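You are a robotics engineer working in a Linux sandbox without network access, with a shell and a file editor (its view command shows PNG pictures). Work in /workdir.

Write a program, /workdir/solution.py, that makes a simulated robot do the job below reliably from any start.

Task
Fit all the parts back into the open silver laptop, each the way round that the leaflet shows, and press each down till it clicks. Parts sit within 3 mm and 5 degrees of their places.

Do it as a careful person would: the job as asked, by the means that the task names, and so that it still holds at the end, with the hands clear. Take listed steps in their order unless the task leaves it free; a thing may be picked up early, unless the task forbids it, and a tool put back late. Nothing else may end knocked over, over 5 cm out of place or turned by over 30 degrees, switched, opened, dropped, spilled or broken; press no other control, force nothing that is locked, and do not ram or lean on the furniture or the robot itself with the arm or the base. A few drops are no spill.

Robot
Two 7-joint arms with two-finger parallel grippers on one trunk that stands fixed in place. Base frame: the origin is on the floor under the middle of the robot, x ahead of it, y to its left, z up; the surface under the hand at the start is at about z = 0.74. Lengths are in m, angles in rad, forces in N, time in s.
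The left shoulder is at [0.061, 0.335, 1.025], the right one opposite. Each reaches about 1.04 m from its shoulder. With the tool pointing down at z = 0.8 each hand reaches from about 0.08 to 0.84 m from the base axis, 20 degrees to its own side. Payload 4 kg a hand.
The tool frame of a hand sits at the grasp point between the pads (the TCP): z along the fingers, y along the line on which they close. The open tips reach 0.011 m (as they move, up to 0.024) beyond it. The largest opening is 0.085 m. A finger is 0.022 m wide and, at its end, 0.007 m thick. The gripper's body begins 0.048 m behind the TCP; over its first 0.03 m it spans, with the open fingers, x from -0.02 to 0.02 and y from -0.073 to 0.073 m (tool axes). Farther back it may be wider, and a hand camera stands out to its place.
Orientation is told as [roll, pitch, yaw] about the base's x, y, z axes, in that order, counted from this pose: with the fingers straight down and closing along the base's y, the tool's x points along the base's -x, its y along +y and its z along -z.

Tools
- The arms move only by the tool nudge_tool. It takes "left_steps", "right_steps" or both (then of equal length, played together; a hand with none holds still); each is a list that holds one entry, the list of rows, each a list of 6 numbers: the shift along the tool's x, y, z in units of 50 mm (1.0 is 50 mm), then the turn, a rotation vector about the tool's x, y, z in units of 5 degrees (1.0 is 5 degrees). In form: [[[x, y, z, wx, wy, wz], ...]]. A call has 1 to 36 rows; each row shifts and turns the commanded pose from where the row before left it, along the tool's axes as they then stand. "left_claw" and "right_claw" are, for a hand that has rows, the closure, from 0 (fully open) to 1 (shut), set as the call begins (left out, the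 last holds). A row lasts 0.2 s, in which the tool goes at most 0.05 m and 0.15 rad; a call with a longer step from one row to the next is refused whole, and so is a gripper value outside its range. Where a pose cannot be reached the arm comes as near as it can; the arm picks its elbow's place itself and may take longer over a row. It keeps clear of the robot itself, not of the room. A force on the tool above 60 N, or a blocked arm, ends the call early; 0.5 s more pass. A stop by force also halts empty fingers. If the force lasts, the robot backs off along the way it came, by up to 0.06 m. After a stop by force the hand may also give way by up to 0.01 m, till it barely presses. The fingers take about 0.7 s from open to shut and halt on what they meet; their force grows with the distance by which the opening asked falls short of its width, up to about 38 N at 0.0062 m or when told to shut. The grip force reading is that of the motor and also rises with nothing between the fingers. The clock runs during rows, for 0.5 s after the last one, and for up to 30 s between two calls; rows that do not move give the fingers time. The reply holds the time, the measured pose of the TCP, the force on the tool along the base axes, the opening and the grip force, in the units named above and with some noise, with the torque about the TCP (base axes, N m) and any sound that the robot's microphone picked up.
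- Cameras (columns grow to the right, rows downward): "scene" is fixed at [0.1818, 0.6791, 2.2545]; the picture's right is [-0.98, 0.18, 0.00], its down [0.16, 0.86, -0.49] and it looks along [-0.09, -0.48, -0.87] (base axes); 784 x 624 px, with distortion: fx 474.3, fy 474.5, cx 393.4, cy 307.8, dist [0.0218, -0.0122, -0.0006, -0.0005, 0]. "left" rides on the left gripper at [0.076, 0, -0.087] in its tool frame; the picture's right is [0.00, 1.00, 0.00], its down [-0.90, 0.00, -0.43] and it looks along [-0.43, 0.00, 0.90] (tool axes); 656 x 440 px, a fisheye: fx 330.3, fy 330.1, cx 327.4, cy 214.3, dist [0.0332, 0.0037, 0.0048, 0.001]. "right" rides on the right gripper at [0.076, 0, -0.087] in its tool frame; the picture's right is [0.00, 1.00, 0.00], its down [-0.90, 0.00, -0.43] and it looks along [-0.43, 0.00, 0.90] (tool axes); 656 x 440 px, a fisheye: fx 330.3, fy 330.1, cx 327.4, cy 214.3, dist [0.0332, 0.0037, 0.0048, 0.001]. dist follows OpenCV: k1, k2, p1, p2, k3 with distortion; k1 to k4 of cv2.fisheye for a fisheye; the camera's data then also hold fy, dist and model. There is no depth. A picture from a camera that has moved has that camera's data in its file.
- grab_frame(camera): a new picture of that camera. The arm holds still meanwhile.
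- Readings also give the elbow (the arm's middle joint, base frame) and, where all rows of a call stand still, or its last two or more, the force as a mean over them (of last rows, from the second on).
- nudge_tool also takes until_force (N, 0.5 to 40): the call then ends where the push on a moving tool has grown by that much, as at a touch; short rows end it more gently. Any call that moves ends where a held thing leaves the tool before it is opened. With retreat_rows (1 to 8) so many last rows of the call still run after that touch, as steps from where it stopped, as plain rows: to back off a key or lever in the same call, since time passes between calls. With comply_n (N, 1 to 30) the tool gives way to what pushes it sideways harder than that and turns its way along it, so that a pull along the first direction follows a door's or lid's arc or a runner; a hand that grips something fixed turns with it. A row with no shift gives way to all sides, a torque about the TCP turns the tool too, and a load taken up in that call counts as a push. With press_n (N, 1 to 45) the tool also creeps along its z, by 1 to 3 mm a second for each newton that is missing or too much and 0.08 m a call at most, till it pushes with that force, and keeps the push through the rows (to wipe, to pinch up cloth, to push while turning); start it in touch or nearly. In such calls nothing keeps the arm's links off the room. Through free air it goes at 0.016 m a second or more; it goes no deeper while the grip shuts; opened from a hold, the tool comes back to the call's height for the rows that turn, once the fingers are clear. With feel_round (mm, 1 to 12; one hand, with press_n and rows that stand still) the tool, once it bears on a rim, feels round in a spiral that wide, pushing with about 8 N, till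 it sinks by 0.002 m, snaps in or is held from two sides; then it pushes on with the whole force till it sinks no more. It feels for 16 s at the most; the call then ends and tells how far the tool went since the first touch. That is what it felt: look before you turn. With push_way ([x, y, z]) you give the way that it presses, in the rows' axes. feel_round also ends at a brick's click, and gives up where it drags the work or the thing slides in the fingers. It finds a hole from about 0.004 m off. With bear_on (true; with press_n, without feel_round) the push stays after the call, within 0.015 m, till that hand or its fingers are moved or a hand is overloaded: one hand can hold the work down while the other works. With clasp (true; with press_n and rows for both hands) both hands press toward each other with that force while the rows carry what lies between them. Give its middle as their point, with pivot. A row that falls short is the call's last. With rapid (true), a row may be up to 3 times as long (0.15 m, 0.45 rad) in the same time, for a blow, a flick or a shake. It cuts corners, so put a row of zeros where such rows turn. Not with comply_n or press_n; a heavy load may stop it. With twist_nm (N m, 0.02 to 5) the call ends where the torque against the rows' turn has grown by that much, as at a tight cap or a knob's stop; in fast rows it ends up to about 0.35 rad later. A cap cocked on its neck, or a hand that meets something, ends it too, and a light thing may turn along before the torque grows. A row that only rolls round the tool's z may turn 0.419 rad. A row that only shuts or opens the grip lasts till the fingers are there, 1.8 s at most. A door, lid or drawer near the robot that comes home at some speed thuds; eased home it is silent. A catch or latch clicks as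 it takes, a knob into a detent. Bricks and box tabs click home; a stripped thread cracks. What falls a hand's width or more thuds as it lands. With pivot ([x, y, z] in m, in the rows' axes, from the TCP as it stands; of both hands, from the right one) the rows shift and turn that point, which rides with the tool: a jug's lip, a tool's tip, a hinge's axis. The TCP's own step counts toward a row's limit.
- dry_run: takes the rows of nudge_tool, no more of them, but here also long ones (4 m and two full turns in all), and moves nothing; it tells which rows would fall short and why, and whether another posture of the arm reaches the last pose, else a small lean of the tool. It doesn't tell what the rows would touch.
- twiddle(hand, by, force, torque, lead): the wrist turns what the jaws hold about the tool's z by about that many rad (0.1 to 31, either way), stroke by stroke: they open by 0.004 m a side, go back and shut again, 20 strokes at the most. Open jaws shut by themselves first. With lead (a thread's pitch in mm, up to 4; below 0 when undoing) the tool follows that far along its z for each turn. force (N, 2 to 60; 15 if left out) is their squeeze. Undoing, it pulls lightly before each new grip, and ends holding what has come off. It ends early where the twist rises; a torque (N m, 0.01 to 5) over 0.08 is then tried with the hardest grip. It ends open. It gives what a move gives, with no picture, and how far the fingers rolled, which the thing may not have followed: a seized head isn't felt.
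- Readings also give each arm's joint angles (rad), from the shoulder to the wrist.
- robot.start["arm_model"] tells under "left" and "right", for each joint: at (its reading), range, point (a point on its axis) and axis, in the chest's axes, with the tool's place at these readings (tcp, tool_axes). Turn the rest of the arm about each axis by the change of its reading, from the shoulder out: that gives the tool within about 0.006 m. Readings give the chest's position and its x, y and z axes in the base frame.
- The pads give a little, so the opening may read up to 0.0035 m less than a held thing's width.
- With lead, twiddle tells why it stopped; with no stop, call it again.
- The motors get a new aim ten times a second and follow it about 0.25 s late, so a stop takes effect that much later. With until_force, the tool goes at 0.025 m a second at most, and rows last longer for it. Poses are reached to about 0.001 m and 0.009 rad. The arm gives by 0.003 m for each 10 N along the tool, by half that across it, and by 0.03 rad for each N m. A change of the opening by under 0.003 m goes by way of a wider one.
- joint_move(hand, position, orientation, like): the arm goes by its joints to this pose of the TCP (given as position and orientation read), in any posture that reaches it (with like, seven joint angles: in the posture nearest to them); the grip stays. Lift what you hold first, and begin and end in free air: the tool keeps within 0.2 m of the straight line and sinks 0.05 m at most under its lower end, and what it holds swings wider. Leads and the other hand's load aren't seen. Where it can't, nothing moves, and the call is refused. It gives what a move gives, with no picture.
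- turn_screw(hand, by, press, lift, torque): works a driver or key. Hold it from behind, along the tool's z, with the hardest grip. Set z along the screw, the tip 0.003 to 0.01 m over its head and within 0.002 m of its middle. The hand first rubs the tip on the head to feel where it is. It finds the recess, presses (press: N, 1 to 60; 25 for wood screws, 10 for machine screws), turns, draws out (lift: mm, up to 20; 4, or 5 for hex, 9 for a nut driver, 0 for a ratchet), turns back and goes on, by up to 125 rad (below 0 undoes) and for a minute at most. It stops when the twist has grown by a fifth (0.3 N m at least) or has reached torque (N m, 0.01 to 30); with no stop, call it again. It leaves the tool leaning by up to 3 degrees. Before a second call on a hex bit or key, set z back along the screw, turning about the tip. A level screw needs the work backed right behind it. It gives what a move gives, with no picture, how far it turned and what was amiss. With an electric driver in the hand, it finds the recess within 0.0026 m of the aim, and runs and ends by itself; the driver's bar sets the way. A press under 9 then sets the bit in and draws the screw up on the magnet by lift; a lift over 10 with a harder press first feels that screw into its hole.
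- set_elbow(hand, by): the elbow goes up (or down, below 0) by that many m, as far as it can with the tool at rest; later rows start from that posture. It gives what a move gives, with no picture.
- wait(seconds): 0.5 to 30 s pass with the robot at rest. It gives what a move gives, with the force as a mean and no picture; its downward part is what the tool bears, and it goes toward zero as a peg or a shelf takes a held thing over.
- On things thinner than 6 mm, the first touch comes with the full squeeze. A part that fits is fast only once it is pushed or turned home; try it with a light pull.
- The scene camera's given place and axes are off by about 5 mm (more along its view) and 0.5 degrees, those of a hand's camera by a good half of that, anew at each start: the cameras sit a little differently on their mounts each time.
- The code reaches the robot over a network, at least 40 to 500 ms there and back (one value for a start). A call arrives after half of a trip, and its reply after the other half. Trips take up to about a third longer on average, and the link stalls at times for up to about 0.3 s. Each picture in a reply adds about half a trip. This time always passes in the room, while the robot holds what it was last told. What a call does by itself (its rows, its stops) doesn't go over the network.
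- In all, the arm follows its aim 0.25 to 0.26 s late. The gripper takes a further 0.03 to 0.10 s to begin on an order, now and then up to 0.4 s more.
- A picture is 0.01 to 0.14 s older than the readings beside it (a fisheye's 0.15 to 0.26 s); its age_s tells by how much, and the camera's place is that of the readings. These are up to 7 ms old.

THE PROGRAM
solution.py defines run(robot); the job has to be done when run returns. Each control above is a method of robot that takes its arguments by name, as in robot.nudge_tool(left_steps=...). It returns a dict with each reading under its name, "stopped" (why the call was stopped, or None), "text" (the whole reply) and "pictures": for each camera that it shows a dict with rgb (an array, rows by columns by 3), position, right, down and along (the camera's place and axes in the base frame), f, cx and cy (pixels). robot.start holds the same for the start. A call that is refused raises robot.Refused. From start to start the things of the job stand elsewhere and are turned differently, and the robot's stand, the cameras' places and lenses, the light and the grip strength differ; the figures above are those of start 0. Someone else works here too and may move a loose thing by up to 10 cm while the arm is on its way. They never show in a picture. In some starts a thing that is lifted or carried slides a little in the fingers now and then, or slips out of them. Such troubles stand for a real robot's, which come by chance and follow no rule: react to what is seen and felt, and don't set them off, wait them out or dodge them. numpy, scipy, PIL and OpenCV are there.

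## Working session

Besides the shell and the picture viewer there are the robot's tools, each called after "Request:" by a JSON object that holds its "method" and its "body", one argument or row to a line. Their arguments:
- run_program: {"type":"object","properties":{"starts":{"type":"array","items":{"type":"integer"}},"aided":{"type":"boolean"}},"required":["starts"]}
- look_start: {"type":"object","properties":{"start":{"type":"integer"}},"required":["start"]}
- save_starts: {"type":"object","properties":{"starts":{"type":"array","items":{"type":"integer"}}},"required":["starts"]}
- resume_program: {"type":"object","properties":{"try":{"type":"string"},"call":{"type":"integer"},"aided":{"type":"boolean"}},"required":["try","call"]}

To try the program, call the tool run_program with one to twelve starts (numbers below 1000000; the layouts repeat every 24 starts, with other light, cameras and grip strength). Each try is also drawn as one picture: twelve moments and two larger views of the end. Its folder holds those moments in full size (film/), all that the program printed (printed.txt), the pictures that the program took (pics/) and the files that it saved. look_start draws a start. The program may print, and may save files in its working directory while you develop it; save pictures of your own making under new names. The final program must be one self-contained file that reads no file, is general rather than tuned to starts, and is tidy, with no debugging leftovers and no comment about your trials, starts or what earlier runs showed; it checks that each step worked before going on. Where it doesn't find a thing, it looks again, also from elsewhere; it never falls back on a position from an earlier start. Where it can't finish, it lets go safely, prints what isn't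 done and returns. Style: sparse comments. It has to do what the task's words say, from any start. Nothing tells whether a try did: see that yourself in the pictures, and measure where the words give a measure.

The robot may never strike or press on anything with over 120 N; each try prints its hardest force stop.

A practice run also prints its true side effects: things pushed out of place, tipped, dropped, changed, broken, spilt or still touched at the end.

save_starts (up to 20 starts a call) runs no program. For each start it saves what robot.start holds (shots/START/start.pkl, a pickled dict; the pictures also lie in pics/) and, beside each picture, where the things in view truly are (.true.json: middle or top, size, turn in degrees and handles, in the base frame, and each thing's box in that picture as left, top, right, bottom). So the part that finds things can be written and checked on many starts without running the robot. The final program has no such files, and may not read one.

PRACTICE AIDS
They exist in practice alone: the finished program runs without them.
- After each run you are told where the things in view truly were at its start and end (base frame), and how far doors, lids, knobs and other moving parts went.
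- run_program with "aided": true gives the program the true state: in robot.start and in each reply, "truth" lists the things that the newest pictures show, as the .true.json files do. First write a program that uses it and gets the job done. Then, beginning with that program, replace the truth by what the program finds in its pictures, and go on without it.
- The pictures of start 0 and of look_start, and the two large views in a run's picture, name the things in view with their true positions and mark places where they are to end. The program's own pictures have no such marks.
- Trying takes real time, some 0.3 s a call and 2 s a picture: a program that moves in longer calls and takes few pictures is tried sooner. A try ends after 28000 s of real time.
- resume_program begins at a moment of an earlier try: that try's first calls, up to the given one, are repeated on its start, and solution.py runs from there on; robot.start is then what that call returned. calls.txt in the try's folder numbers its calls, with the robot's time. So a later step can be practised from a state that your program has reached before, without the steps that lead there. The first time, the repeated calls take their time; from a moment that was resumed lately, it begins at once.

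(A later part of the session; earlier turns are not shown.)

```bash
cd /workdir && wc -l dev/p*.py && cat dev/p0_head.py dev/p1_shapes.py dev/p2_models.py
```

```text
   65 dev/p0_head.py
   76 dev/p1_shapes.py
  163 dev/p2_models.py
  272 dev/p3_vision.py
  163 dev/p4_arm.py
  188 dev/p5_scene.py
  249 dev/p6_plan.py
  448 dev/p7_job.py
   19 dev/plan2.py
   48 dev/plansim.py
    9 dev/pv.py
 1700 total
"""Refit the parts of the silver laptop, in the order and the way round that its leaflet shows."""
import contextlib
import copy
import functools
import itertools
from collections import Counter, namedtuple

import cv2
import numpy as np
from scipy import fft
from scipy.optimize import least_squares
from scipy.spatial.transform import Rotation

BENCH_Z = 0.74
MM = 0.001


# Geometry: poses are 4 x 4 matrices.

def pose(position=(0, 0, 0), yaw=0.0, lean=(0, 0)):
    c, s = np.cos(yaw), np.sin(yaw)
    out = np.eye(4)
    out[:3, :3] = np.array([[c, -s, 0], [s, c, 0], [0, 0, 1]]) @ cv2.Rodrigues(np.array([*lean, 0.0]))[0]
    out[:3, 3] = position
    return out


def apply(frame, points):
    return np.asarray(points) @ frame[:3, :3].T + frame[:3, 3]


def inv(frame):
    return np.linalg.inv(frame)


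def shifted(frame, x=0.0, y=0.0, z=0.0):
    out = frame.copy()
    out[:3, 3] += (x, y, z)
    return out


def yaw_of(frame):
    return np.arctan2(frame[1, 0] - frame[0, 1], frame[0, 0] + frame[1, 1])


def lean_of(frame):
    return Rotation.from_matrix((pose(yaw=-yaw_of(frame)) @ frame)[:3, :3]).as_rotvec()[:2]


def levelled(frame):
    return pose(frame[:3, 3], yaw_of(frame))


def tilt_of(frame):
    return np.arccos(np.clip(frame[2, 2], -1, 1))


def wrap(angle, period=2 * np.pi):
    return (angle + period / 2) % period - period / 2


def apart(a, b):
    return np.linalg.norm(a[:2, 3] - b[:2, 3])


# Looks of things, in mm: flat faces drawn from the bottom up. A face's wall is the height of the
# side below its outline; faces with wall None give colour but no edges.

Face = namedtuple('Face', 'outline z colour wall', defaults=[0])


def box(x0, x1, y0, y1, radius=0):
    if not radius:
        return np.array([[x1, y1], [x0, y1], [x0, y0], [x1, y0]], float)
    corners = box(x0 + radius, x1 - radius, y0 + radius, y1 - radius)
    steps = np.linspace(0, 1, 4 if radius < 8 else 7)
    return np.array([corner + radius * np.array([np.cos(a), np.sin(a)])
                     for k, corner in enumerate(corners) for a in (k + steps) * np.pi / 2])


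def disc(x, y, radius):
    return box(x - radius, x + radius, y - radius, y + radius, radius)


class Model:
    def __init__(self, height, faces, piece=4.0):
        self.faces, self.height = faces, height * MM
        corners = np.vstack([face.outline for face in faces]) * MM
        self.low, self.high = corners.min(0), corners.max(0)
        self.radius = np.linalg.norm(corners, axis=1).max()
        self.top = max(face.z for face in faces) * MM
        self.corners = np.array(list(itertools.product(*zip(self.low, self.high), (0, self.top))))
        edges = np.array([edge for k in range(len(faces)) for edge in self._edges(k, piece)])
        self.middle, self.half, self.wall = edges[:, :3] * MM, edges[:, 3:6] * MM, edges[:, 6] * MM
        self.contrast = edges[:, 7:]
        grid = itertools.product(*np.linspace(self.low, self.high, 32)[1:-1].T / MM)
        covered = [(point, faces[k]) for point in grid if (k := self._face_at(point)) >= 0]
        self.dots = np.array([(*point, face.z) for point, face in covered]) * MM
        self.colours = np.array([face.colour for _, face in covered], np.float32)

    def _face_at(self, point):
        inside = [k for k, face in enumerate(self.faces)
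                  if cv2.pointPolygonTest(face.outline.astype(np.float32), tuple(point), False) > 0]
        return max(inside, default=-1)

    def _edges(self, k, piece):
        face = self.faces[k]
        if face.wall is None:
            return
        for a, b in zip(face.outline, np.roll(face.outline, -1, 0)):
            length = np.linalg.norm(b - a)
            count = int(np.ceil(length / piece - 0.1))
            for i in range(count):
                middle = a + (b - a) * (i + 0.5) / count
                normal = np.array([b[1] - a[1], a[0] - b[0]]) / length
                beyond = self._face_at(middle + 0.6 * normal)
                if self._face_at(middle - 0.6 * normal) != k or beyond > k:
                    continue
                contrast = np.subtract(face.colour, self.faces[beyond].colour) * (beyond >= 0)
                contrast = contrast / max(np.linalg.norm(contrast), 1)
                yield [*middle, face.z, *(b - a) / count / 2, 0, face.wall, *contrast]

    def draw(self, yaw, scale, ground):
        """Top view with scale metres per pixel and its weights, with a rim of ground if given."""
        rim, fine = 0.003 + 0.04 * self.radius, 3
        half = int((self.radius + rim) / scale) + 1
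        size = (2 * half + 1) * fine
        image = np.full((size, size, 3), ground or self.faces[0].colour, np.uint8)
        weight = np.zeros((size, size), np.uint8)
        turn = np.array([[np.cos(yaw), np.sin(yaw)], [-np.sin(yaw), np.cos(yaw)]])
        for face in self.faces:
            points = [np.round(face.outline @ turn * MM * fine / scale + (size - 1) / 2).astype(np.int32)]
            cv2.fillPoly(image, points, face.colour)
            cv2.fillPoly(weight, points, 255)
            if ground:
                cv2.polylines(weight, points, True, 255, int(2 * rim * fine / scale))
        image, weight = (cv2.resize(a, (2 * half + 1,) * 2, interpolation=cv2.INTER_AREA)
                         for a in (image, weight))
        return image.astype(np.float32), weight.astype(np.float32) / 255


MAT, PINK = (125, 146, 128), (190, 145, 155)
WHITE, SHINY, STEEL, GREY = (225, 222, 215), (195, 195, 190), (160, 158, 155), (88, 88, 90)
DARK, BLACK = (62, 61, 58), (45, 44, 42)
GREEN, BLUE, OLIVE, MOSS = (66, 112, 70), (52, 88, 145), (100, 108, 60), (70, 83, 51)
YELLOW, GOLD, COPPER, ORANGE = (225, 190, 60), (205, 170, 85), (195, 125, 75), (225, 125, 60)

LAPTOP = Model(12.5, [
    Face(box(-170, 170, -118, 118), 15.5, STEEL, None),
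    Face(box(-167.5, 167.5, -115.55, 115.55), 15.5, GREY),
    Face(box(160, 170, -92, 48), 10, GREY, None),
    Face(box(-170, -160, -118, -35), 10, GREY, None),
    Face(box(-86.1, 86.1, 59.9, 98.1), 10.4, DARK),
    Face(box(-150.2, -113.8, 78.9, 93.1), 10.4, DARK),
    Face(box(113.8, 150.2, 78.9, 93.1), 10.4, DARK),
    Face(box(-136.2, -87.8, -100.2, -51.8), 10.3, DARK),
    Face(box(-162, -150, -102, -48), 14.3, BLACK, 3.8),
    Face(box(140, 158.1, 4, 36.2), 13.2, DARK, 2.7),
    Face(box(135.9, 158.1, -84, -27.8), 13.2, DARK, 2.7),
    Face(box(35.9, 124.1, -24, 40.1), 10.2, STEEL),
    Face(box(44.6, 115.5, -15, 31.1), 10.9, DARK),
    Face(box(26, 128.1, -110, -29.9), 10.2, STEEL),
    Face(box(-50, 27, -110, -99), 10.2, STEEL, None),
    Face(box(36.6, 55.5, -73, -51), 14.4, DARK, 3.9),
    Face(np.array([[24.2, 48.2], [-163.8, 48.2], [-163.8, -38], [-76, -38], [-76, -95], [24.2, -95]]),
         13.6, GREEN, 1.4),
    Face(box(-145.1, -102.9, 34.9, 45.1), 13.6, WHITE),
    Face(box(-168, -150, 17.5, 32), 20, STEEL, None),
    Face(box(-67.8, -8.2, 15, 37), 16.8, WHITE),
    Face(box(-62, -14, 42, 46), 16.8, WHITE, None),
    Face(box(-43, -17, -31, -5), 14.5, OLIVE, None),
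    Face(box(19, 35, -10, 26), 15, BLACK, None),
    Face(box(35, 38, -8, 24), 14, GOLD),
    Face(box(19, 27.5, -76, -48), 15, BLACK, None),
    Face(box(-81, -51, -113, -99), 16, STEEL, None),
    Face(box(131, 161, -113, -99), 16, STEEL, None),
    *[Face(disc(x, y, 3.55), 13.7, GOLD) for x, y in ((-158, 42), (-86, 42), (18, 42), (-70, -89), (18, -89))],
    *[Face(disc(x, y, 2.05), 15, GOLD) for x, y in
      ((-160, 108), (-100, 108), (100, 108), (160, 108), (-160, 58), (160, 54))],
], piece=7)
LEAFLET_EDGE = Model(5, [
    Face(box(-14, 20, -226, 226), 0, MAT, None),
    Face(box(0, 20, -210, 210), 5, WHITE),
], piece=20)
SHEET = Model(0, [Face(box(4, 301, -210, 210), 2, WHITE)], piece=15)
SHEET.middle, SHEET.half = (apply(pose(lean=(0, -np.pi / 3)), points) for points in (SHEET.middle, SHEET.half))
FAN = Model(10.8, [
    Face(box(-28, 28, -28, 28, 3), 10.7, STEEL),
    Face(box(-28, -22.5, -24, 24), 11.2, YELLOW),
    Face(disc(0.9, 0, 20.9), 10.9, (55, 55, 55)),
    Face(box(-6.1, 7.9, -3.6, 3.6), 10.7, (190, 188, 182)),
])
PIPE = Model(6, [
    Face(box(-75.5, -59.5, -51, 4), 5, (150, 95, 55), None),
    Face(box(41.8, 75.2, 17.3, 50.7), 5, (215, 152, 85), 4.8),
    Face(np.array([[41.5, 37.8], [-39, 37.8], [-52, 36.8], [-62, 33.6], [-68.8, 27.8], [-71.3, 20], [-71.3, -51],
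                   [-63.7, -51], [-63.7, 19], [-62, 23.7], [-58, 26.9], [-50.5, 29.2], [-39, 30.2], [41.5, 30.2]]),
         7.7, COPPER),
    Face(box(40, 73, 30.2, 37.8), 7.7, COPPER, None),
    Face(box(-71.3, -63.7, -51, -20), 7.7, COPPER, None),
], piece=6)
RAM = Model(2.5, [
    Face(box(-33.7, 33.7, -15, 15), 2.2, GREEN, 0.8),
    Face(box(-32, 32, 11.6, 15), 2.3, GOLD),
    Face(box(3, 29.2, -9.6, 2.8), 3.6, (195, 193, 188)),
    Face(box(-29.6, -18.2, -10.7, 3.7), 3, GREY, None),
    Face(box(-14.6, -3.2, -10.7, 3.7), 3, GREY, None),
    Face(box(-15, 15, 4.5, 9.7), 3, DARK),
])
CELL = Model(5.3, [
    Face(disc(0, 0, 10.2), 5.1, YELLOW, 4.8),
    Face(disc(0, 0, 6.2), 5.5, SHINY),
])
WIFI = Model(3, [
    Face(box(-13.5, 13.5, -15, 15), 1.3, GREEN, 0.8),
    Face(box(-13.5, -11, -13, 13), 1.3, GOLD, None),
    Face(box(-10.5, 10.5, -10.3, 12.4), 3.9, WHITE),
    Face(box(-7.6, 7.6, -3, 9.4), 3.9, STEEL),
    *[Face(box(x - 1, x + 1, -3, 9.4), 3.9, STEEL, None) for x in (-6.6, 6.6)],
    Face(disc(1, -12.7, 1.3), 2, GOLD, None),
    Face(disc(7, -12.7, 1.3), 2, GOLD, None),
], piece=3)
CHARGER = Model(5, [
    Face(box(-13, 13, -20, 20), 1.3, GREEN, 1.2),
    Face(box(-11.3, -6.9, -5.1, 5.1), 3.7, WHITE),
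    Face(box(-4, 12.5, -6.6, 6.6), 11.3, YELLOW, 9.7),
], piece=3)
PORTS = Model(4, [
    Face(box(-15, 15, -32, 32), 1.3, BLUE, 0.8),
    Face(box(-12.7, -7.4, -9.1, 9.1), 3.4, WHITE),
    Face(box(-2, 14.9, 3.9, 18), 8.2, SHINY),
    Face(box(-2, 14.9, -18, -3.9), 8.2, SHINY),
])
DISK = Model(8.2, [
    Face(box(-38.9, 38.9, -26.7, 26.7), 8, (180, 178, 175)),
    Face(box(-27.8, 34.9, -22, 22), 8.3, WHITE, None),
    Face(box(-24, 29, -18, 7), 8.3, (185, 182, 175), None),
    Face(box(-27.8, 34.9, 11.9, 22.9), 8.3, ORANGE),
    Face(box(-39, -33.3, -17.5, 17.5), 8.2, DARK),
])
SPEAKER = Model(10, [
    Face(box(-22, 22, -11, 11), 9.3, BLACK, 8.5),
    Face(box(-14.3, 14.3, -8.7, 8.7, 5.5), 10.1, (180, 178, 170)),
    Face(box(-11.4, 11.4, -6, 6, 4), 10.2, BLACK),
    Face(disc(-18, 0, 2.65), 10.3, (105, 135, 195)),
    Face(disc(18, 0, 2.65), 10.3, (105, 135, 195)),
])
BATTERY = Model(10.5, [
    Face(box(-89.8, 89.8, -22.9, 22.9), 10.1, (56, 54, 52), 9.2),
    Face(box(-79.9, -54.5, -22.9, -12), 10.9, (200, 195, 185), 4.8),
    Face(box(44, 76.4, -14.6, 1.9), 10.8, (175, 175, 175)),
    Face(box(-35, 75, 8, 14), 10.8, GREY, None),
], piece=6)

# A grip: its middle, the turn of the closing line from the part's y axis, the part's width there,
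# the finger tips' height over the part's foot (mm, degrees) and how much it is disliked.
Grip = namedtuple('Grip', 'x y turn width tips cost')
# A kind of part: its bays in the laptop, how many turns of it look alike, and spots to press on.
Kind = namedtuple('Kind', 'name model bays symmetry grips spots')

LEAFLET_ORDER = [
    Kind('fan', FAN, [(-112, -76, 10.7)], 1,
         [Grip(0, 0, 0, 56, 4, 0), Grip(0, 0, 90, 56, 4, 0)], [(0, 0, 11)]),
    Kind('heat pipe', PIPE, [(-88.5, -52, 14.6)], 1,
         [Grip(0, 34, 0, 8, 2.5, 0), Grip(58.5, 34, 90, 34, 1.5, 6)], [(58.5, 34, 8), (0, 34, 8)]),
    Kind('ram board', RAM, [(-38, 26, 16.8)], 1,
         [Grip(0, 0, 0, 30, -2, 0), Grip(0, 0, 90, 67.6, -2, 4)], [(0, 0, 3.6)]),
    Kind('clock cell', CELL, [(92, -64, 12.8)], 4,
         [Grip(0, 0, turn, 20.4, 1, 0) for turn in (0, 90)], [(0, 0, 5.5)]),
    Kind('wifi module', WIFI, [(46, -62, 14.6)], 1,
         [Grip(0, 0, 90, 27, -2.5, 0), Grip(0, 0, 0, 30, -2.5, 0), Grip(0, 1, 90, 21.2, 0.5, 2),
          Grip(0, 1, 0, 23.4, 0.5, 2.5)], [(0, 0, 4)]),
    Kind('charging board', CHARGER, [(149, 20, 13.6)], 1,
         [Grip(4.2, 0, 90, 16.5, 5, 0), Grip(4.2, 0, 0, 13.2, 5, 1.2)], [(2, 0, 11.3)]),
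    Kind('port board', PORTS, [(147, -56, 13.6)], 1,
         [Grip(6.5, 0, 0, 36, 3, 0), Grip(6.5, 0, 90, 17, 4.4, 1.5)], [(2, 0, 8.2)]),
    Kind('disk', DISK, [(80, 8, 11.5)], 1,
         [Grip(0, 0, 0, 54, 2.5, 0), Grip(0, 0, 90, 78, 3.5, 3)], [(0, 0, 8.3)]),
    Kind('speaker', SPEAKER, [(-132, 86, 10.6), (132, 86, 10.6)], 2,
         [Grip(0, 0, 0, 22, 2.5, 0), Grip(0, 0, 90, 44, 4, 1)], [(0, 0, 10.2)]),
    Kind('battery', BATTERY, [(0, 79, 10.6)], 1,
         [Grip(0, 0, 0, 46, 3.5, 0)], [(0, 0, 10.8)]),
]

# How a part looks and is gripped when it has fallen over.
Side = namedtuple('Side', 'model symmetry grips')

UNDERSIDES = {
    'ram board': Side(Model(2.5, [Face(box(-32, 32, -15, 0), 2.2, GOLD, None),
                                  Face(box(-33.7, 33.7, -11.4, 15), 2.2, MOSS),
                                  Face(box(-29.6, 29.2, -10.5, 11), 3.4, BLACK, None)]), 1,
                      [Grip(0, 0, 0, 30, -1, 0), Grip(0, 0, 90, 67.6, -1, 4)]),
    'clock cell': Side(Model(5.5, [Face(disc(0, 0, 10.2), 5.5, YELLOW, 4.8)], piece=2), 4,
                       [Grip(0, 0, turn, 20.4, 1, 0) for turn in (0, 45, 90, 135)]),
    'wifi module': Side(Model(3.5, [Face(box(-13.5, 0, -13.5, 13.5), 3.5, GOLD, None),
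                                    Face(box(-10.7, 13.5, -15, 15), 3.5, MOSS)], piece=3), 1,
                        [Grip(0, 0, 90, 27, 0, 0), Grip(0, 0, 0, 30, 0, 0)]),
    'charging board': Side(Model(11, [Face(box(-13, 13, -20, 20), 11, MOSS)], piece=3), 2,
                           [Grip(0, 0, 90, 26, 4, 0), Grip(0, 0, 0, 40, 4, 1)]),
    'port board': Side(Model(7.8, [Face(box(-15, 15, -32, 32), 7.8, MOSS)]), 2,
                       [Grip(0, 0, 90, 30, 2, 0), Grip(0, 0, 0, 64, 2, 2)]),
    'speaker': Side(Model(10, [Face(box(-22, 22, -11, 11), 10, BLACK, 8.5)]), 2,
                    [Grip(0, 0, 0, 22, 2.5, 0), Grip(0, 0, 90, 44, 4, 1)]),
}
```

```bash
cd /workdir && cat dev/p3_vision.py dev/p4_arm.py
```

```text
# Vision. A hand's frame has its origin at the TCP and is level when the fingers point down.

TOOL = np.diag([-1.0, 1, -1, 1])
LENS = pose((-0.0763, 0, 0.0869), np.pi / 2, (np.pi - 0.4448, 0))
TONES = np.array([[1 / 3, 1 / 3, 1 / 3], [1.2, -1.2, 0], [0.45, 0.45, -0.9]], np.float32)
# Leeway of a fitted pose: x, y, z in mm, then turns about them in degrees.
LYING, ANYHOW = (5, 5, 0.01, 0.01, 0.01, 5), (5, 5, 5, 4, 4, 5)
GRIPPED, SLID = np.array([(3, 1, 0.4, 0.4, 0.8, 0.5), (0.7, 0.7, 1.2, 1, 5, 0.5)])
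# How far edges are sought in the rounds of a fit, in pixels.
NARROW, BROAD = (6, 4, 2.5), (14, 9, 6, 4, 2.5)


def tip_depth(opening):
    """How far the finger tips reach beyond the TCP; they swing on links."""
    return np.sqrt(0.0572 ** 2 - (opening / 2 - 0.0054) ** 2) - 0.0328


def nudged(frame, change):
    return frame @ pose(change[:3], change[5], change[3:5])


class View:
    """A picture from a hand camera. The array mount holds that camera's mounting error."""

    def __init__(self, picture, hand, opening, mount):
        self.hand, self.mount = hand, mount
        self.focal = np.array([picture['f'], picture.get('fy', picture['f'])])
        self.centre = np.array([picture['cx'], picture['cy']])
        self.dist = np.array(picture['dist'][:4])
        self.image = picture['rgb'].astype(np.float32)
        self.free = np.zeros(self.image.shape[:2], np.uint8)
        self.free[3:-45, 3:-3] = 1
        pad, tip = opening / 2, tip_depth(opening)
        finger = [(pad - 0.001, 0.001), (pad + 0.008, 0.001), (pad + 0.017, -0.02),
                  (pad + 0.02, -0.04), (pad - 0.001, -0.04)]
        links = [(pad, -0.042), (pad + 0.036, -0.042), (0.075, -0.09), (0.003, -0.085)]
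        for side, (half, profile) in itertools.product((1, -1), ((0.012, finger), (0.02, links))):
            points = [(x, side * y, -tip - z) for x in (-half, half) for y, z in profile]
            self.free = self.without([apply(hand, points)]).free

    @property
    def lens(self):
        return nudged(self.hand @ LENS, self.mount)

    def project(self, points):
        local = apply(inv(self.lens), points)
        off_axis = np.hypot(local[..., 0], local[..., 1]) + 1e-12
        angle = np.arctan2(off_axis, local[..., 2])
        bent = angle * np.polyval([*self.dist[::-1], 1], angle ** 2)
        return local[..., :2] * (bent / off_axis)[..., None] * self.focal + self.centre

    def without(self, bodies):
        """The same view with these convex bodies masked out."""
        view = copy.copy(self)
        view.free = self.free.copy()
        for body in bodies:
            filled = (body[:, None] + body[None]).reshape(-1, 3) / 2
            hull = cv2.convexHull(np.clip(self.project(filled), -2000, 2000).astype(np.int32))
            cv2.fillConvexPoly(view.free, hull, 0)
            cv2.polylines(view.free, [hull], True, 0, 5)
        return view


def sample(image, pixels, how=cv2.INTER_LINEAR):
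    return cv2.remap(image, np.clip(pixels, -9999, 9999).astype(np.float32), None, how)


def top_view(views, centre, reach, scale):
    """Stitch the views on the level plane through centre; columns run along x, rows along y."""
    xs, ys = (c + np.arange(-int(r / scale), int(r / scale) + 1) * scale for c, r in zip(centre, reach))
    points = np.stack([*np.meshgrid(xs, ys), np.full((len(ys), len(xs)), centre[2])], -1)
    image, best = np.zeros(points.shape, np.float32), np.zeros(points.shape[:2])
    for view in views:
        pixels, offset = view.project(points), points - view.lens[:3, 3]
        height = abs(offset[0, 0, 2])
        merit = sample(view.free, pixels, cv2.INTER_NEAREST) * height / np.linalg.norm(offset, axis=-1) ** 3
        soft = cv2.GaussianBlur(view.image, (0, 0), max(0.3, 0.35 * scale * view.focal[0] / height))
        image = np.where((merit > best)[..., None], sample(soft, pixels), image)
        best = np.maximum(best, merit)
    return points, image, (best > 0).astype(np.float32)


def white_balance(view):
    """Gains that give the mat, the greener half of what is seen on the bench, its own colour."""
    _, image, seen = top_view([view], (0.55, 0, BENCH_Z), (0.3, 0.48), 0.005)
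    colours = image[seen > 0]
    green = colours[:, 1] / (colours[:, 0] + colours[:, 2] + 1)
    return np.float32(MAT / np.median(colours[green > np.median(green)], 0))


def likeness(both, spread_a, spread_b):
    """A correlation that also asks for similar contrast."""
    return both / (0.7 * np.sqrt(spread_a * spread_b) + 0.15 * (spread_a + spread_b))


def match(views, model, centre, reach, scale, yaws, ground, shown=0.6):
    """Yield (likeness, pose), the best first, for a level model whose foot is within reach of centre."""
    margin = 1.04 * model.radius + 0.003 + 2 * scale
    points, image, valid = top_view(views, np.add(centre, (0, 0, model.height)), np.add(reach, margin), scale)
    tones = image @ TONES.T * valid[..., None]
    shape = [fft.next_fast_len(n, True) for n in valid.shape]
    seen = fft.rfft2(np.array([*tones.transpose(2, 0, 1), (tones ** 2).sum(-1), valid]), shape)
    best = turned = None
    for yaw in yaws:
        drawn, weight = model.draw(yaw, scale, ground)
        drawn = cv2.GaussianBlur(drawn, (0, 0), 0.6) @ TONES.T
        layers = np.array([*drawn.transpose(2, 0, 1), (drawn ** 2).sum(-1), np.ones_like(weight)])
        want = fft.rfft2(layers * weight, shape).conj()
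        size = len(weight)
        sums = fft.irfft2(np.array([(seen[:3] * want[:3]).sum(0), seen[0] * want[4], seen[4] * want[0],
                                    seen[3] * want[4], seen[4] * want[3], seen[4] * want[4]]), shape)
        sums = sums[:, :valid.shape[0] - size + 1, :valid.shape[1] - size + 1]
        share = sums[5] / weight.sum()
        both, a, b, aa, bb = sums[:5] / np.maximum(sums[5], 1)
        score = likeness(both - a * b, np.maximum(aa - a * a, 1), np.maximum(bb - b * b, 1))
        score = np.where(share > shown, score - 0.1 * (1 - share), -1)
        if best is None:
            best, turned = np.full(score.shape, -2.0), np.zeros(score.shape)
        turned[score > best] = yaw
        best = np.maximum(best, score)
    while best.max() > -2:
        row, column = np.unravel_index(best.argmax(), best.shape)
        x, y, _ = points[row + size // 2, column + size // 2]
        yield best[row, column], pose((x, y, centre[2]), turned[row, column])
        cv2.circle(best, (int(column), int(row)), int(0.02 / scale), -2, -1)


def find_edges(view, model, place, span):
    """Model points, the pixels of their edges within span pixels, the normals there, and weights."""
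    outward = np.cross(model.half, (0, 0, 1))
    facing = ((apply(inv(place), view.lens[:3, 3]) - model.middle) * outward).sum(1) > 0
    points = model.middle - np.outer(model.wall * facing, (0, 0, 1))
    pixels = view.project(apply(place, points))
    along = (view.project(apply(place, points + model.half)) - view.project(apply(place, points - model.half))) / 2
    normal = along[:, ::-1] * (-1, 1) / (np.linalg.norm(along, axis=1, keepdims=True) + 1e-9)
    steps = np.arange(-span - 1, span + 1.1, 0.5)
    lines = pixels[:, None] + normal[:, None] * steps[:, None]
    profile = np.mean([sample(view.image, lines + along[:, None] * t, cv2.INTER_CUBIC)
                       for t in np.linspace(-0.8, 0.8, 7)], 0)
    slope = cv2.GaussianBlur(profile[:, :-2] - profile[:, 2:], (5, 1), 1.0)
    strength = np.where(model.contrast.any(1)[:, None], (slope * model.contrast[:, None]).sum(-1),
                        np.linalg.norm(slope, axis=-1))
    before, here, after = strength[:, :-2], strength[:, 1:-1], strength[:, 2:]
    peaks = (here > before) & (here >= after) & (here > 2.5)
    merit = peaks * np.sqrt(np.abs(here)) * np.exp(-(steps[2:-2] / span) ** 2)
    pick = (np.arange(len(points)), merit.argmax(1))
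    bend = np.minimum(before[pick] + after[pick] - 2 * here[pick], -1e-6)
    offset = steps[2:-2][pick[1]] + np.clip(0.25 * (before[pick] - after[pick]) / bend, -0.5, 0.5)
    ends = pixels[:, None] + along[:, None] * np.array([[-0.8], [0], [0.8]])
    visible = sample(view.free, ends, cv2.INTER_NEAREST).all(1)
    weight = peaks[pick] * np.sqrt(np.clip(here[pick] / 20, 0, 1) * np.clip(np.linalg.norm(along, axis=1) / 4, 0, 1))
    weight *= np.where(model.wall * facing > 0, 0.5, 1)
    return points[visible], (pixels + normal * offset[:, None])[visible], normal[visible], weight[visible]


def fit(views, model, place, slack, mount=None, spans=NARROW):
    """Fit a pose to the edges in the views, within the leeway slack.

    Gives the pose and the share of its edges that were seen, in the direction where that is least.
    A given mounting error is fitted in place.
    """
    leeway = np.r_[np.multiply(slack[:3], MM), np.radians(slack[3:])]
    mount_leeway = np.array([0.004] * 3 + [0.006] * 3)
    state = np.zeros(6) if mount is None else np.r_[np.zeros(6), mount / mount_leeway]

    def misses(state):
        if mount is not None:
            mount[:] = state[6:] * mount_leeway
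        moved = nudged(place, state[:6] * leeway)
        return np.concatenate([((view.project(apply(moved, points)) - pixels) * normal).sum(1)
                               for view, (points, pixels, normal, _) in zip(views, edges)])

    for span in spans:
        edges = [find_edges(view, model, nudged(place, state[:6] * leeway), span) for view in views]
        weight = np.concatenate([edge[3] for edge in edges])
        for width in (span, span / 3, span / 5):
            trust = weight / np.sqrt(1 + (misses(state) / width) ** 2)
            state = least_squares(lambda s: np.r_[misses(s) * trust, s], state, max_nfev=3, method='trf',
                                  x_scale=100).x
    normals = np.concatenate([edge[2] for edge in edges])
    tolerance = max(1.2, 0.7 * MM * views[0].focal[0] / np.linalg.norm((views[0].lens - place)[:3, 3]))
    close = normals[(np.abs(misses(state)) < tolerance) & (weight > 0)]
    overall = len(close) / (len(normals) + 1) * np.eye(2)
    shares = np.linalg.solve(normals.T @ normals + 3 * np.eye(2), close.T @ close + 3 * overall)
    return nudged(place, state[:6] * leeway), np.linalg.eigvals(shares).real.min()


Sighting = namedtuple('Sighting', 'merit place')
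NOTHING = Sighting(0, None)


def best_of(sightings):
    return max(sightings, key=lambda sighting: sighting.merit, default=NOTHING)


def colours_seen(view, model, place):
    pixels = view.project(apply(place, model.dots))[None]
    return sample(view.image, pixels)[0], sample(view.free, pixels, cv2.INTER_NEAREST)[0] > 0


def clearest(views, model, place):
    return max(views, key=lambda view: colours_seen(view, model, place)[1].mean() ** 2
               / np.linalg.norm(view.lens[:3, 3] - place[:3, 3]))


def sight(view, model, guess, slack, sheen=0):
    """Fit a pose and rate it from 0 to 1 by its edges and its colours, which may vary by sheen."""
    if colours_seen(view, model, guess)[1].mean() < 0.25:
        return NOTHING
    place, support = fit([view], model, guess, slack)
    colours, shown = colours_seen(view, model, place)
    if shown.mean() < 0.25:
        return NOTHING
    a, b = (c[shown] @ TONES.T - (c[shown].mean(), 0, 0) for c in (colours, model.colours))
    alike = likeness(*((c * d).sum() + sheen ** 2 * len(a) for c, d in ((a, b), (a, a), (b, b))))
    return Sighting(0.6 * support + 0.4 * alike, place)


def plainness(view, model, place):
    """The share of the outline that a patch of one colour reaches and does not cross."""
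    outward = np.cross(model.half, (0, 0, 1)) / np.linalg.norm(model.half, axis=1, keepdims=True)
    facing = ((apply(inv(place), view.lens[:3, 3]) - model.middle) * outward).sum(1) > 0
    beyond = model.middle + 0.0025 * outward - np.outer(model.wall * facing, (0, 0, 1))
    rings = [model.middle - 0.002 * outward, model.middle * (0.4, 0.4, 1), beyond]
    colours = sample(view.image, view.project(apply(place, rings)))
    rim, core, outside = np.linalg.norm((colours - np.median(colours[0], 0)) @ TONES.T, axis=-1)
    return (outside > 1.4 * np.maximum(rim, core) + 4).mean()


def on_wrong_ground(view, model, place, ground):
    ring = box(*np.c_[model.low - 0.008, model.high + 0.008].ravel() / MM, 8) * MM
    red, green, _ = np.median(sample(view.image, view.project(apply(place, ring @ np.eye(2, 3)))[None])[0], 0)
    return (red > green) != (ground[0] > ground[1])


def candidates(views, side, foot, reach, ground):
    """Yield (likeness, pose), the best first, for one side of a part."""
    scale = np.clip(side.model.radius / 16, 0.0012, 0.004)
    turns = int(min(2.5 * side.model.radius / scale, 60) / side.symmetry) + 1
    return match(views, side.model, foot, reach, scale, np.arange(turns) / turns * 2 * np.pi / side.symmetry, ground)


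def recognise(views, kind, centre, reach, levels, count, allowed):
    """The best sighting of a part within reach of centre; levels are (height, colour of the ground)."""
    model, best = kind.model, NOTHING
    for height, ground in levels:
        slack = LYING if ground else ANYHOW
        guesses = candidates(views, kind, (*centre[:2], BENCH_Z + height), reach, ground)
        for score, guess in itertools.islice((pair for pair in guesses if allowed(pair[1])), count):
            view = clearest(views, model, guess)
            found = sight(view, model, guess, slack)
            if found.merit > max(best.merit - 0.15, 0.3):
                ways = (1, 2, 3) if np.ptp(model.high - model.low) < 0.005 else (2,)
                turned = [found.place @ pose(yaw=k * np.pi / 2) for k in ways if kind.symmetry == 1]
                merit, place = best_of([found, *(sight(view, model, other, slack) for other in turned)])
                doubt = 0.15 * on_wrong_ground(view, model, place, ground) if ground else 0.03
                best = best_of([best, Sighting(merit + 0.2 * (max(score, 0) - 0.7) - doubt, place)])
    return best


def recognise_underside(views, side, centre, reach, count, allowed):
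    """The best sighting of a plain underside, on the mat or higher up."""
    model, best = side.model, NOTHING
    for height, ground, slack in ((0, MAT, LYING), (0.013, GREY, ANYHOW)):
        guesses = candidates(views, side, (*centre[:2], BENCH_Z + height), reach, ground)
        for guess in itertools.islice((guess for _, guess in guesses if allowed(guess)), count):
            view = clearest(views, model, guess)
            nearby = [shifted(guess, *shift) for shift in itertools.product(np.linspace(-0.009, 0.009, 7), repeat=2)]
            merit, place = sight(view, model, max(nearby, key=functools.partial(plainness, view, model)), slack, 12)
            if merit and colours_seen(view, model, place)[1].mean() > 0.7:
                best = best_of([best, Sighting(merit + plainness(view, model, place) - 0.88, place)])
    return best

# Moving an arm.

UPPER_ARM, FOREARM, WRIST = 0.4208, 0.3143, 0.3095
SHORTEST, LONGEST, ACROSS = 0.31, 0.724, 1.15
WIDEST, FINGER = 0.085, 0.011


class Mishap(Exception):
    """A step did not go as planned."""


@functools.lru_cache(None)
def hand_balls(opening):
    """Balls (x, y, z, radius) round the fingers, their links, the gripper, the wrist and the camera."""
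    pad, tip = opening / 2 / MM, tip_depth(opening) / MM
    paired = [(8, pad + 3, 3 - tip, 5), (7, pad + 5, 18 - tip, 6), (6, pad + 10, 35 - tip, 10),
              (5, pad + 24, 51 - tip, 8), (0, pad / 2 + 41, 64 - tip, 9), (0, 59, 80 - tip, 10),
              (0, 58, 96 - tip, 11), (0, pad / 2 + 10, 55, 21)]
    single = [(0, 0, 100, 44), (0, 0, 140, 44), (0, 0, 185, 50), (0, 0, 245, 52), (0, 0, 310, 62),
              (40, 0, 96, 18), (-78, 0, 97, 27), (-50, 0, 130, 27)]
    return MM * np.array([(i * x, j * y, z, r) for x, y, z, r in paired for i in (1, -1) for j in (1, -1)] + single)


def angle_between(a, b):
    return np.arccos(np.clip(((a[:3, :3] * b[:3, :3]).sum() - 1) / 2, -1, 1))


def blend(start, end, share):
    return pose(start[:3, 3] + share * (end[:3, 3] - start[:3, 3]),
                yaw_of(start) + share * wrap(yaw_of(end) - yaw_of(start)),
                lean_of(start) + share * (lean_of(end) - lean_of(start)))


def between(start, end, step):
    """Poses on the straight line from start to end, without the start."""
    count = int(max(np.linalg.norm((end - start)[:3, 3]) / step, angle_between(start, end) / 0.1)) + 1
    return [blend(start, end, k / count) for k in range(1, count + 1)]


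def taken_from(picture):
    lens = pose(picture['position'])
    lens[:3, :3] = Rotation.from_matrix(np.array([picture['right'], picture['down'], picture['along']]).T).as_matrix()
    return lens @ inv(LENS)


class Arm:
    def __init__(self, robot, name, readings):
        self.robot, self.name, self.readings = robot, name, readings
        self.side = 1 if name == 'left' else -1
        joints = robot.start['arm_model'][name]['point']
        self.shoulder = np.add(robot.start['chest position'], [*joints[0][:2], joints[1][2]])
        self.aim = self.hand
        self.mount = np.zeros(6)
        self.balance = np.ones(3, np.float32)
        self.clicks = 0

    def read(self, what):
        return self.readings[f'{self.name}_{what}']

    @property
    def hand(self):
        out = pose(self.read('position'))
        out[:3, :3] = Rotation.from_euler('xyz', self.read('orientation')).as_matrix()
        return out

    def wrist(self, hand):
        """Distance, bearing and height of the wrist from the shoulder."""
        x, y, z = hand[:3, 3] + WRIST * hand[:3, 2] - self.shoulder
        return np.array([np.hypot(x, y), np.arctan2(y, x), z])

    def under_wrist(self, distance, bearing, z, yaw, lean=(0, 0)):
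        hand = pose((0, 0, z), yaw, lean)
        hand[:2, 3] = self.shoulder[:2] + distance * np.array([np.cos(bearing), np.sin(bearing)]) - WRIST * hand[:2, 2]
        return hand

    def posture(self, hand):
        """With the elbow up: the arm's stretch, the bend left to the wrist, the last joint's turn from its end."""
        distance, bearing, height = self.wrist(hand)
        stretch = np.hypot(distance, height)
        fold = np.arccos(np.clip((FOREARM ** 2 + stretch ** 2 - UPPER_ARM ** 2) / (2 * FOREARM * stretch), -1, 1))
        forearm = hand[:3, :3].T @ pose(yaw=bearing, lean=(0, fold - np.arctan2(distance, -height)))[:3, :3]
        bend = min(forearm[2, 0] - 0.33, forearm[2, 2] + 0.38)
        return stretch, bend, self.side * np.arctan2(forearm[1, 2], -forearm[0, 2]) % (2 * np.pi)

    def ease(self, hand):
        """About how many metres a pose lies inside the arm's limits."""
        stretch, bend, twist = self.posture(hand)
        return min(LONGEST - stretch, stretch - SHORTEST, 0.05 * bend, 0.03 * (2.85 - abs(twist - np.pi)),
                   0.3 * (ACROSS + self.side * self.wrist(hand)[1]))

    def swing(self, start, end):
        """Poses that take the wrist round the shoulder and turn the hand as its last joint allows."""
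        first, last = (np.r_[self.wrist(hand)[:2], hand[2, 3], yaw_of(hand), lean_of(hand)] for hand in (start, end))
        rough = self.side * (self.posture(end)[2] - self.posture(start)[2]) + last[1] - first[1]
        last[3] = first[3] + rough + wrap(last[3] - first[3] - rough)
        change = np.abs(last - first)
        length = np.linalg.norm([change[0], max(first[0], last[0]) * change[1], change[2]])
        length += WRIST * (np.hypot(*change[4:]) + change[3] * max(tilt_of(start), tilt_of(end)))
        count = int(max(length / 0.045, (change[3] + np.hypot(*change[4:])) / 0.14)) + 1
        return [self.under_wrist(*row[:4], row[4:]) for row in np.linspace(first, last, count + 1)[1:]]

    def listen(self, reply):
        """Count the catches that took, less those that popped open."""
        sounds = str(reply.get('heard'))
        self.clicks += ('snap' in sounds or 'click' in sounds) - ('pop' in sounds)
        return reply

    def play(self, path, opening=None, **options):
        """Go through the poses; gives the reason if the move was stopped."""
        if opening is not None:
            options[f'{self.name}_claw'] = float(np.clip(1 - opening / WIDEST, 0, 1))
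        for first in range(0, len(path), 36):
            poses, rows = [self.aim, *path[first:first + 36]], []
            for a, b in zip(poses, poses[1:]):
                step = TOOL @ inv(a) @ b @ TOOL
                turn = Rotation.from_matrix(step[:3, :3]).as_rotvec(degrees=True)
                rows.append(np.r_[step[:3, 3] / 0.05, turn / 5].round(7).tolist())
            reply = self.robot.nudge_tool(**{f'{self.name}_steps': [rows]}, **options)
            self.readings.update(self.listen(reply))
            self.aim = poses[-1]
            if reply['stopped']:
                self.aim = self.hand if 'measured' in reply['stopped'] else self.stopping_point(poses)
                return reply['stopped']
        return None

    def stopping_point(self, poses):
        hand, points = self.hand, []
        for a, b in zip(poses, poses[1:]):
            way = (b - a)[:3] * (0.1, 0.1, 0.1, 1)
            gone = (hand - a)[:3] * (0.1, 0.1, 0.1, 1)
            points.append(blend(a, b, np.clip((gone * way).sum() / ((way * way).sum() + 1e-12), -3, 3)))
        misses = [np.linalg.norm((hand - point)[:3] * (0.1, 0.1, 0.1, 1)) for point in points]
        return points[np.argmin(misses)] if min(misses) < 0.004 else hand

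    def follow(self, path, opening=None):
        stopped = self.play(path, opening)
        if stopped:
            raise Mishap(stopped)

    def line(self, end, step=0.012):
        return between(self.aim, end, step)

    def touch(self, depth, force, step=0.001):
        """Sink until the push has grown by force; tells whether it did."""
        return bool(self.play(self.line(shifted(self.aim, z=-depth), step), until_force=force))

    def view(self, picture):
        view = View(picture, blend(self.hand, taken_from(picture), 0.5), self.read('opening'), self.mount)
        view.image *= self.balance
        return view

    def look(self):
        """A picture; it is taken again if the hand was still creeping."""
        for again in (False, True):
            if again:
                self.play([self.aim])
            picture = self.listen(self.robot.grab_frame(camera=self.name))['pictures'][self.name]
            creep = pose((0, 0, 0.06)) @ inv(self.hand) @ taken_from(picture) @ pose((0, 0, -0.06))
            if apart(creep, pose()) < MM and angle_between(creep, pose()) < 0.007:
                break
        return self.view(picture)
```

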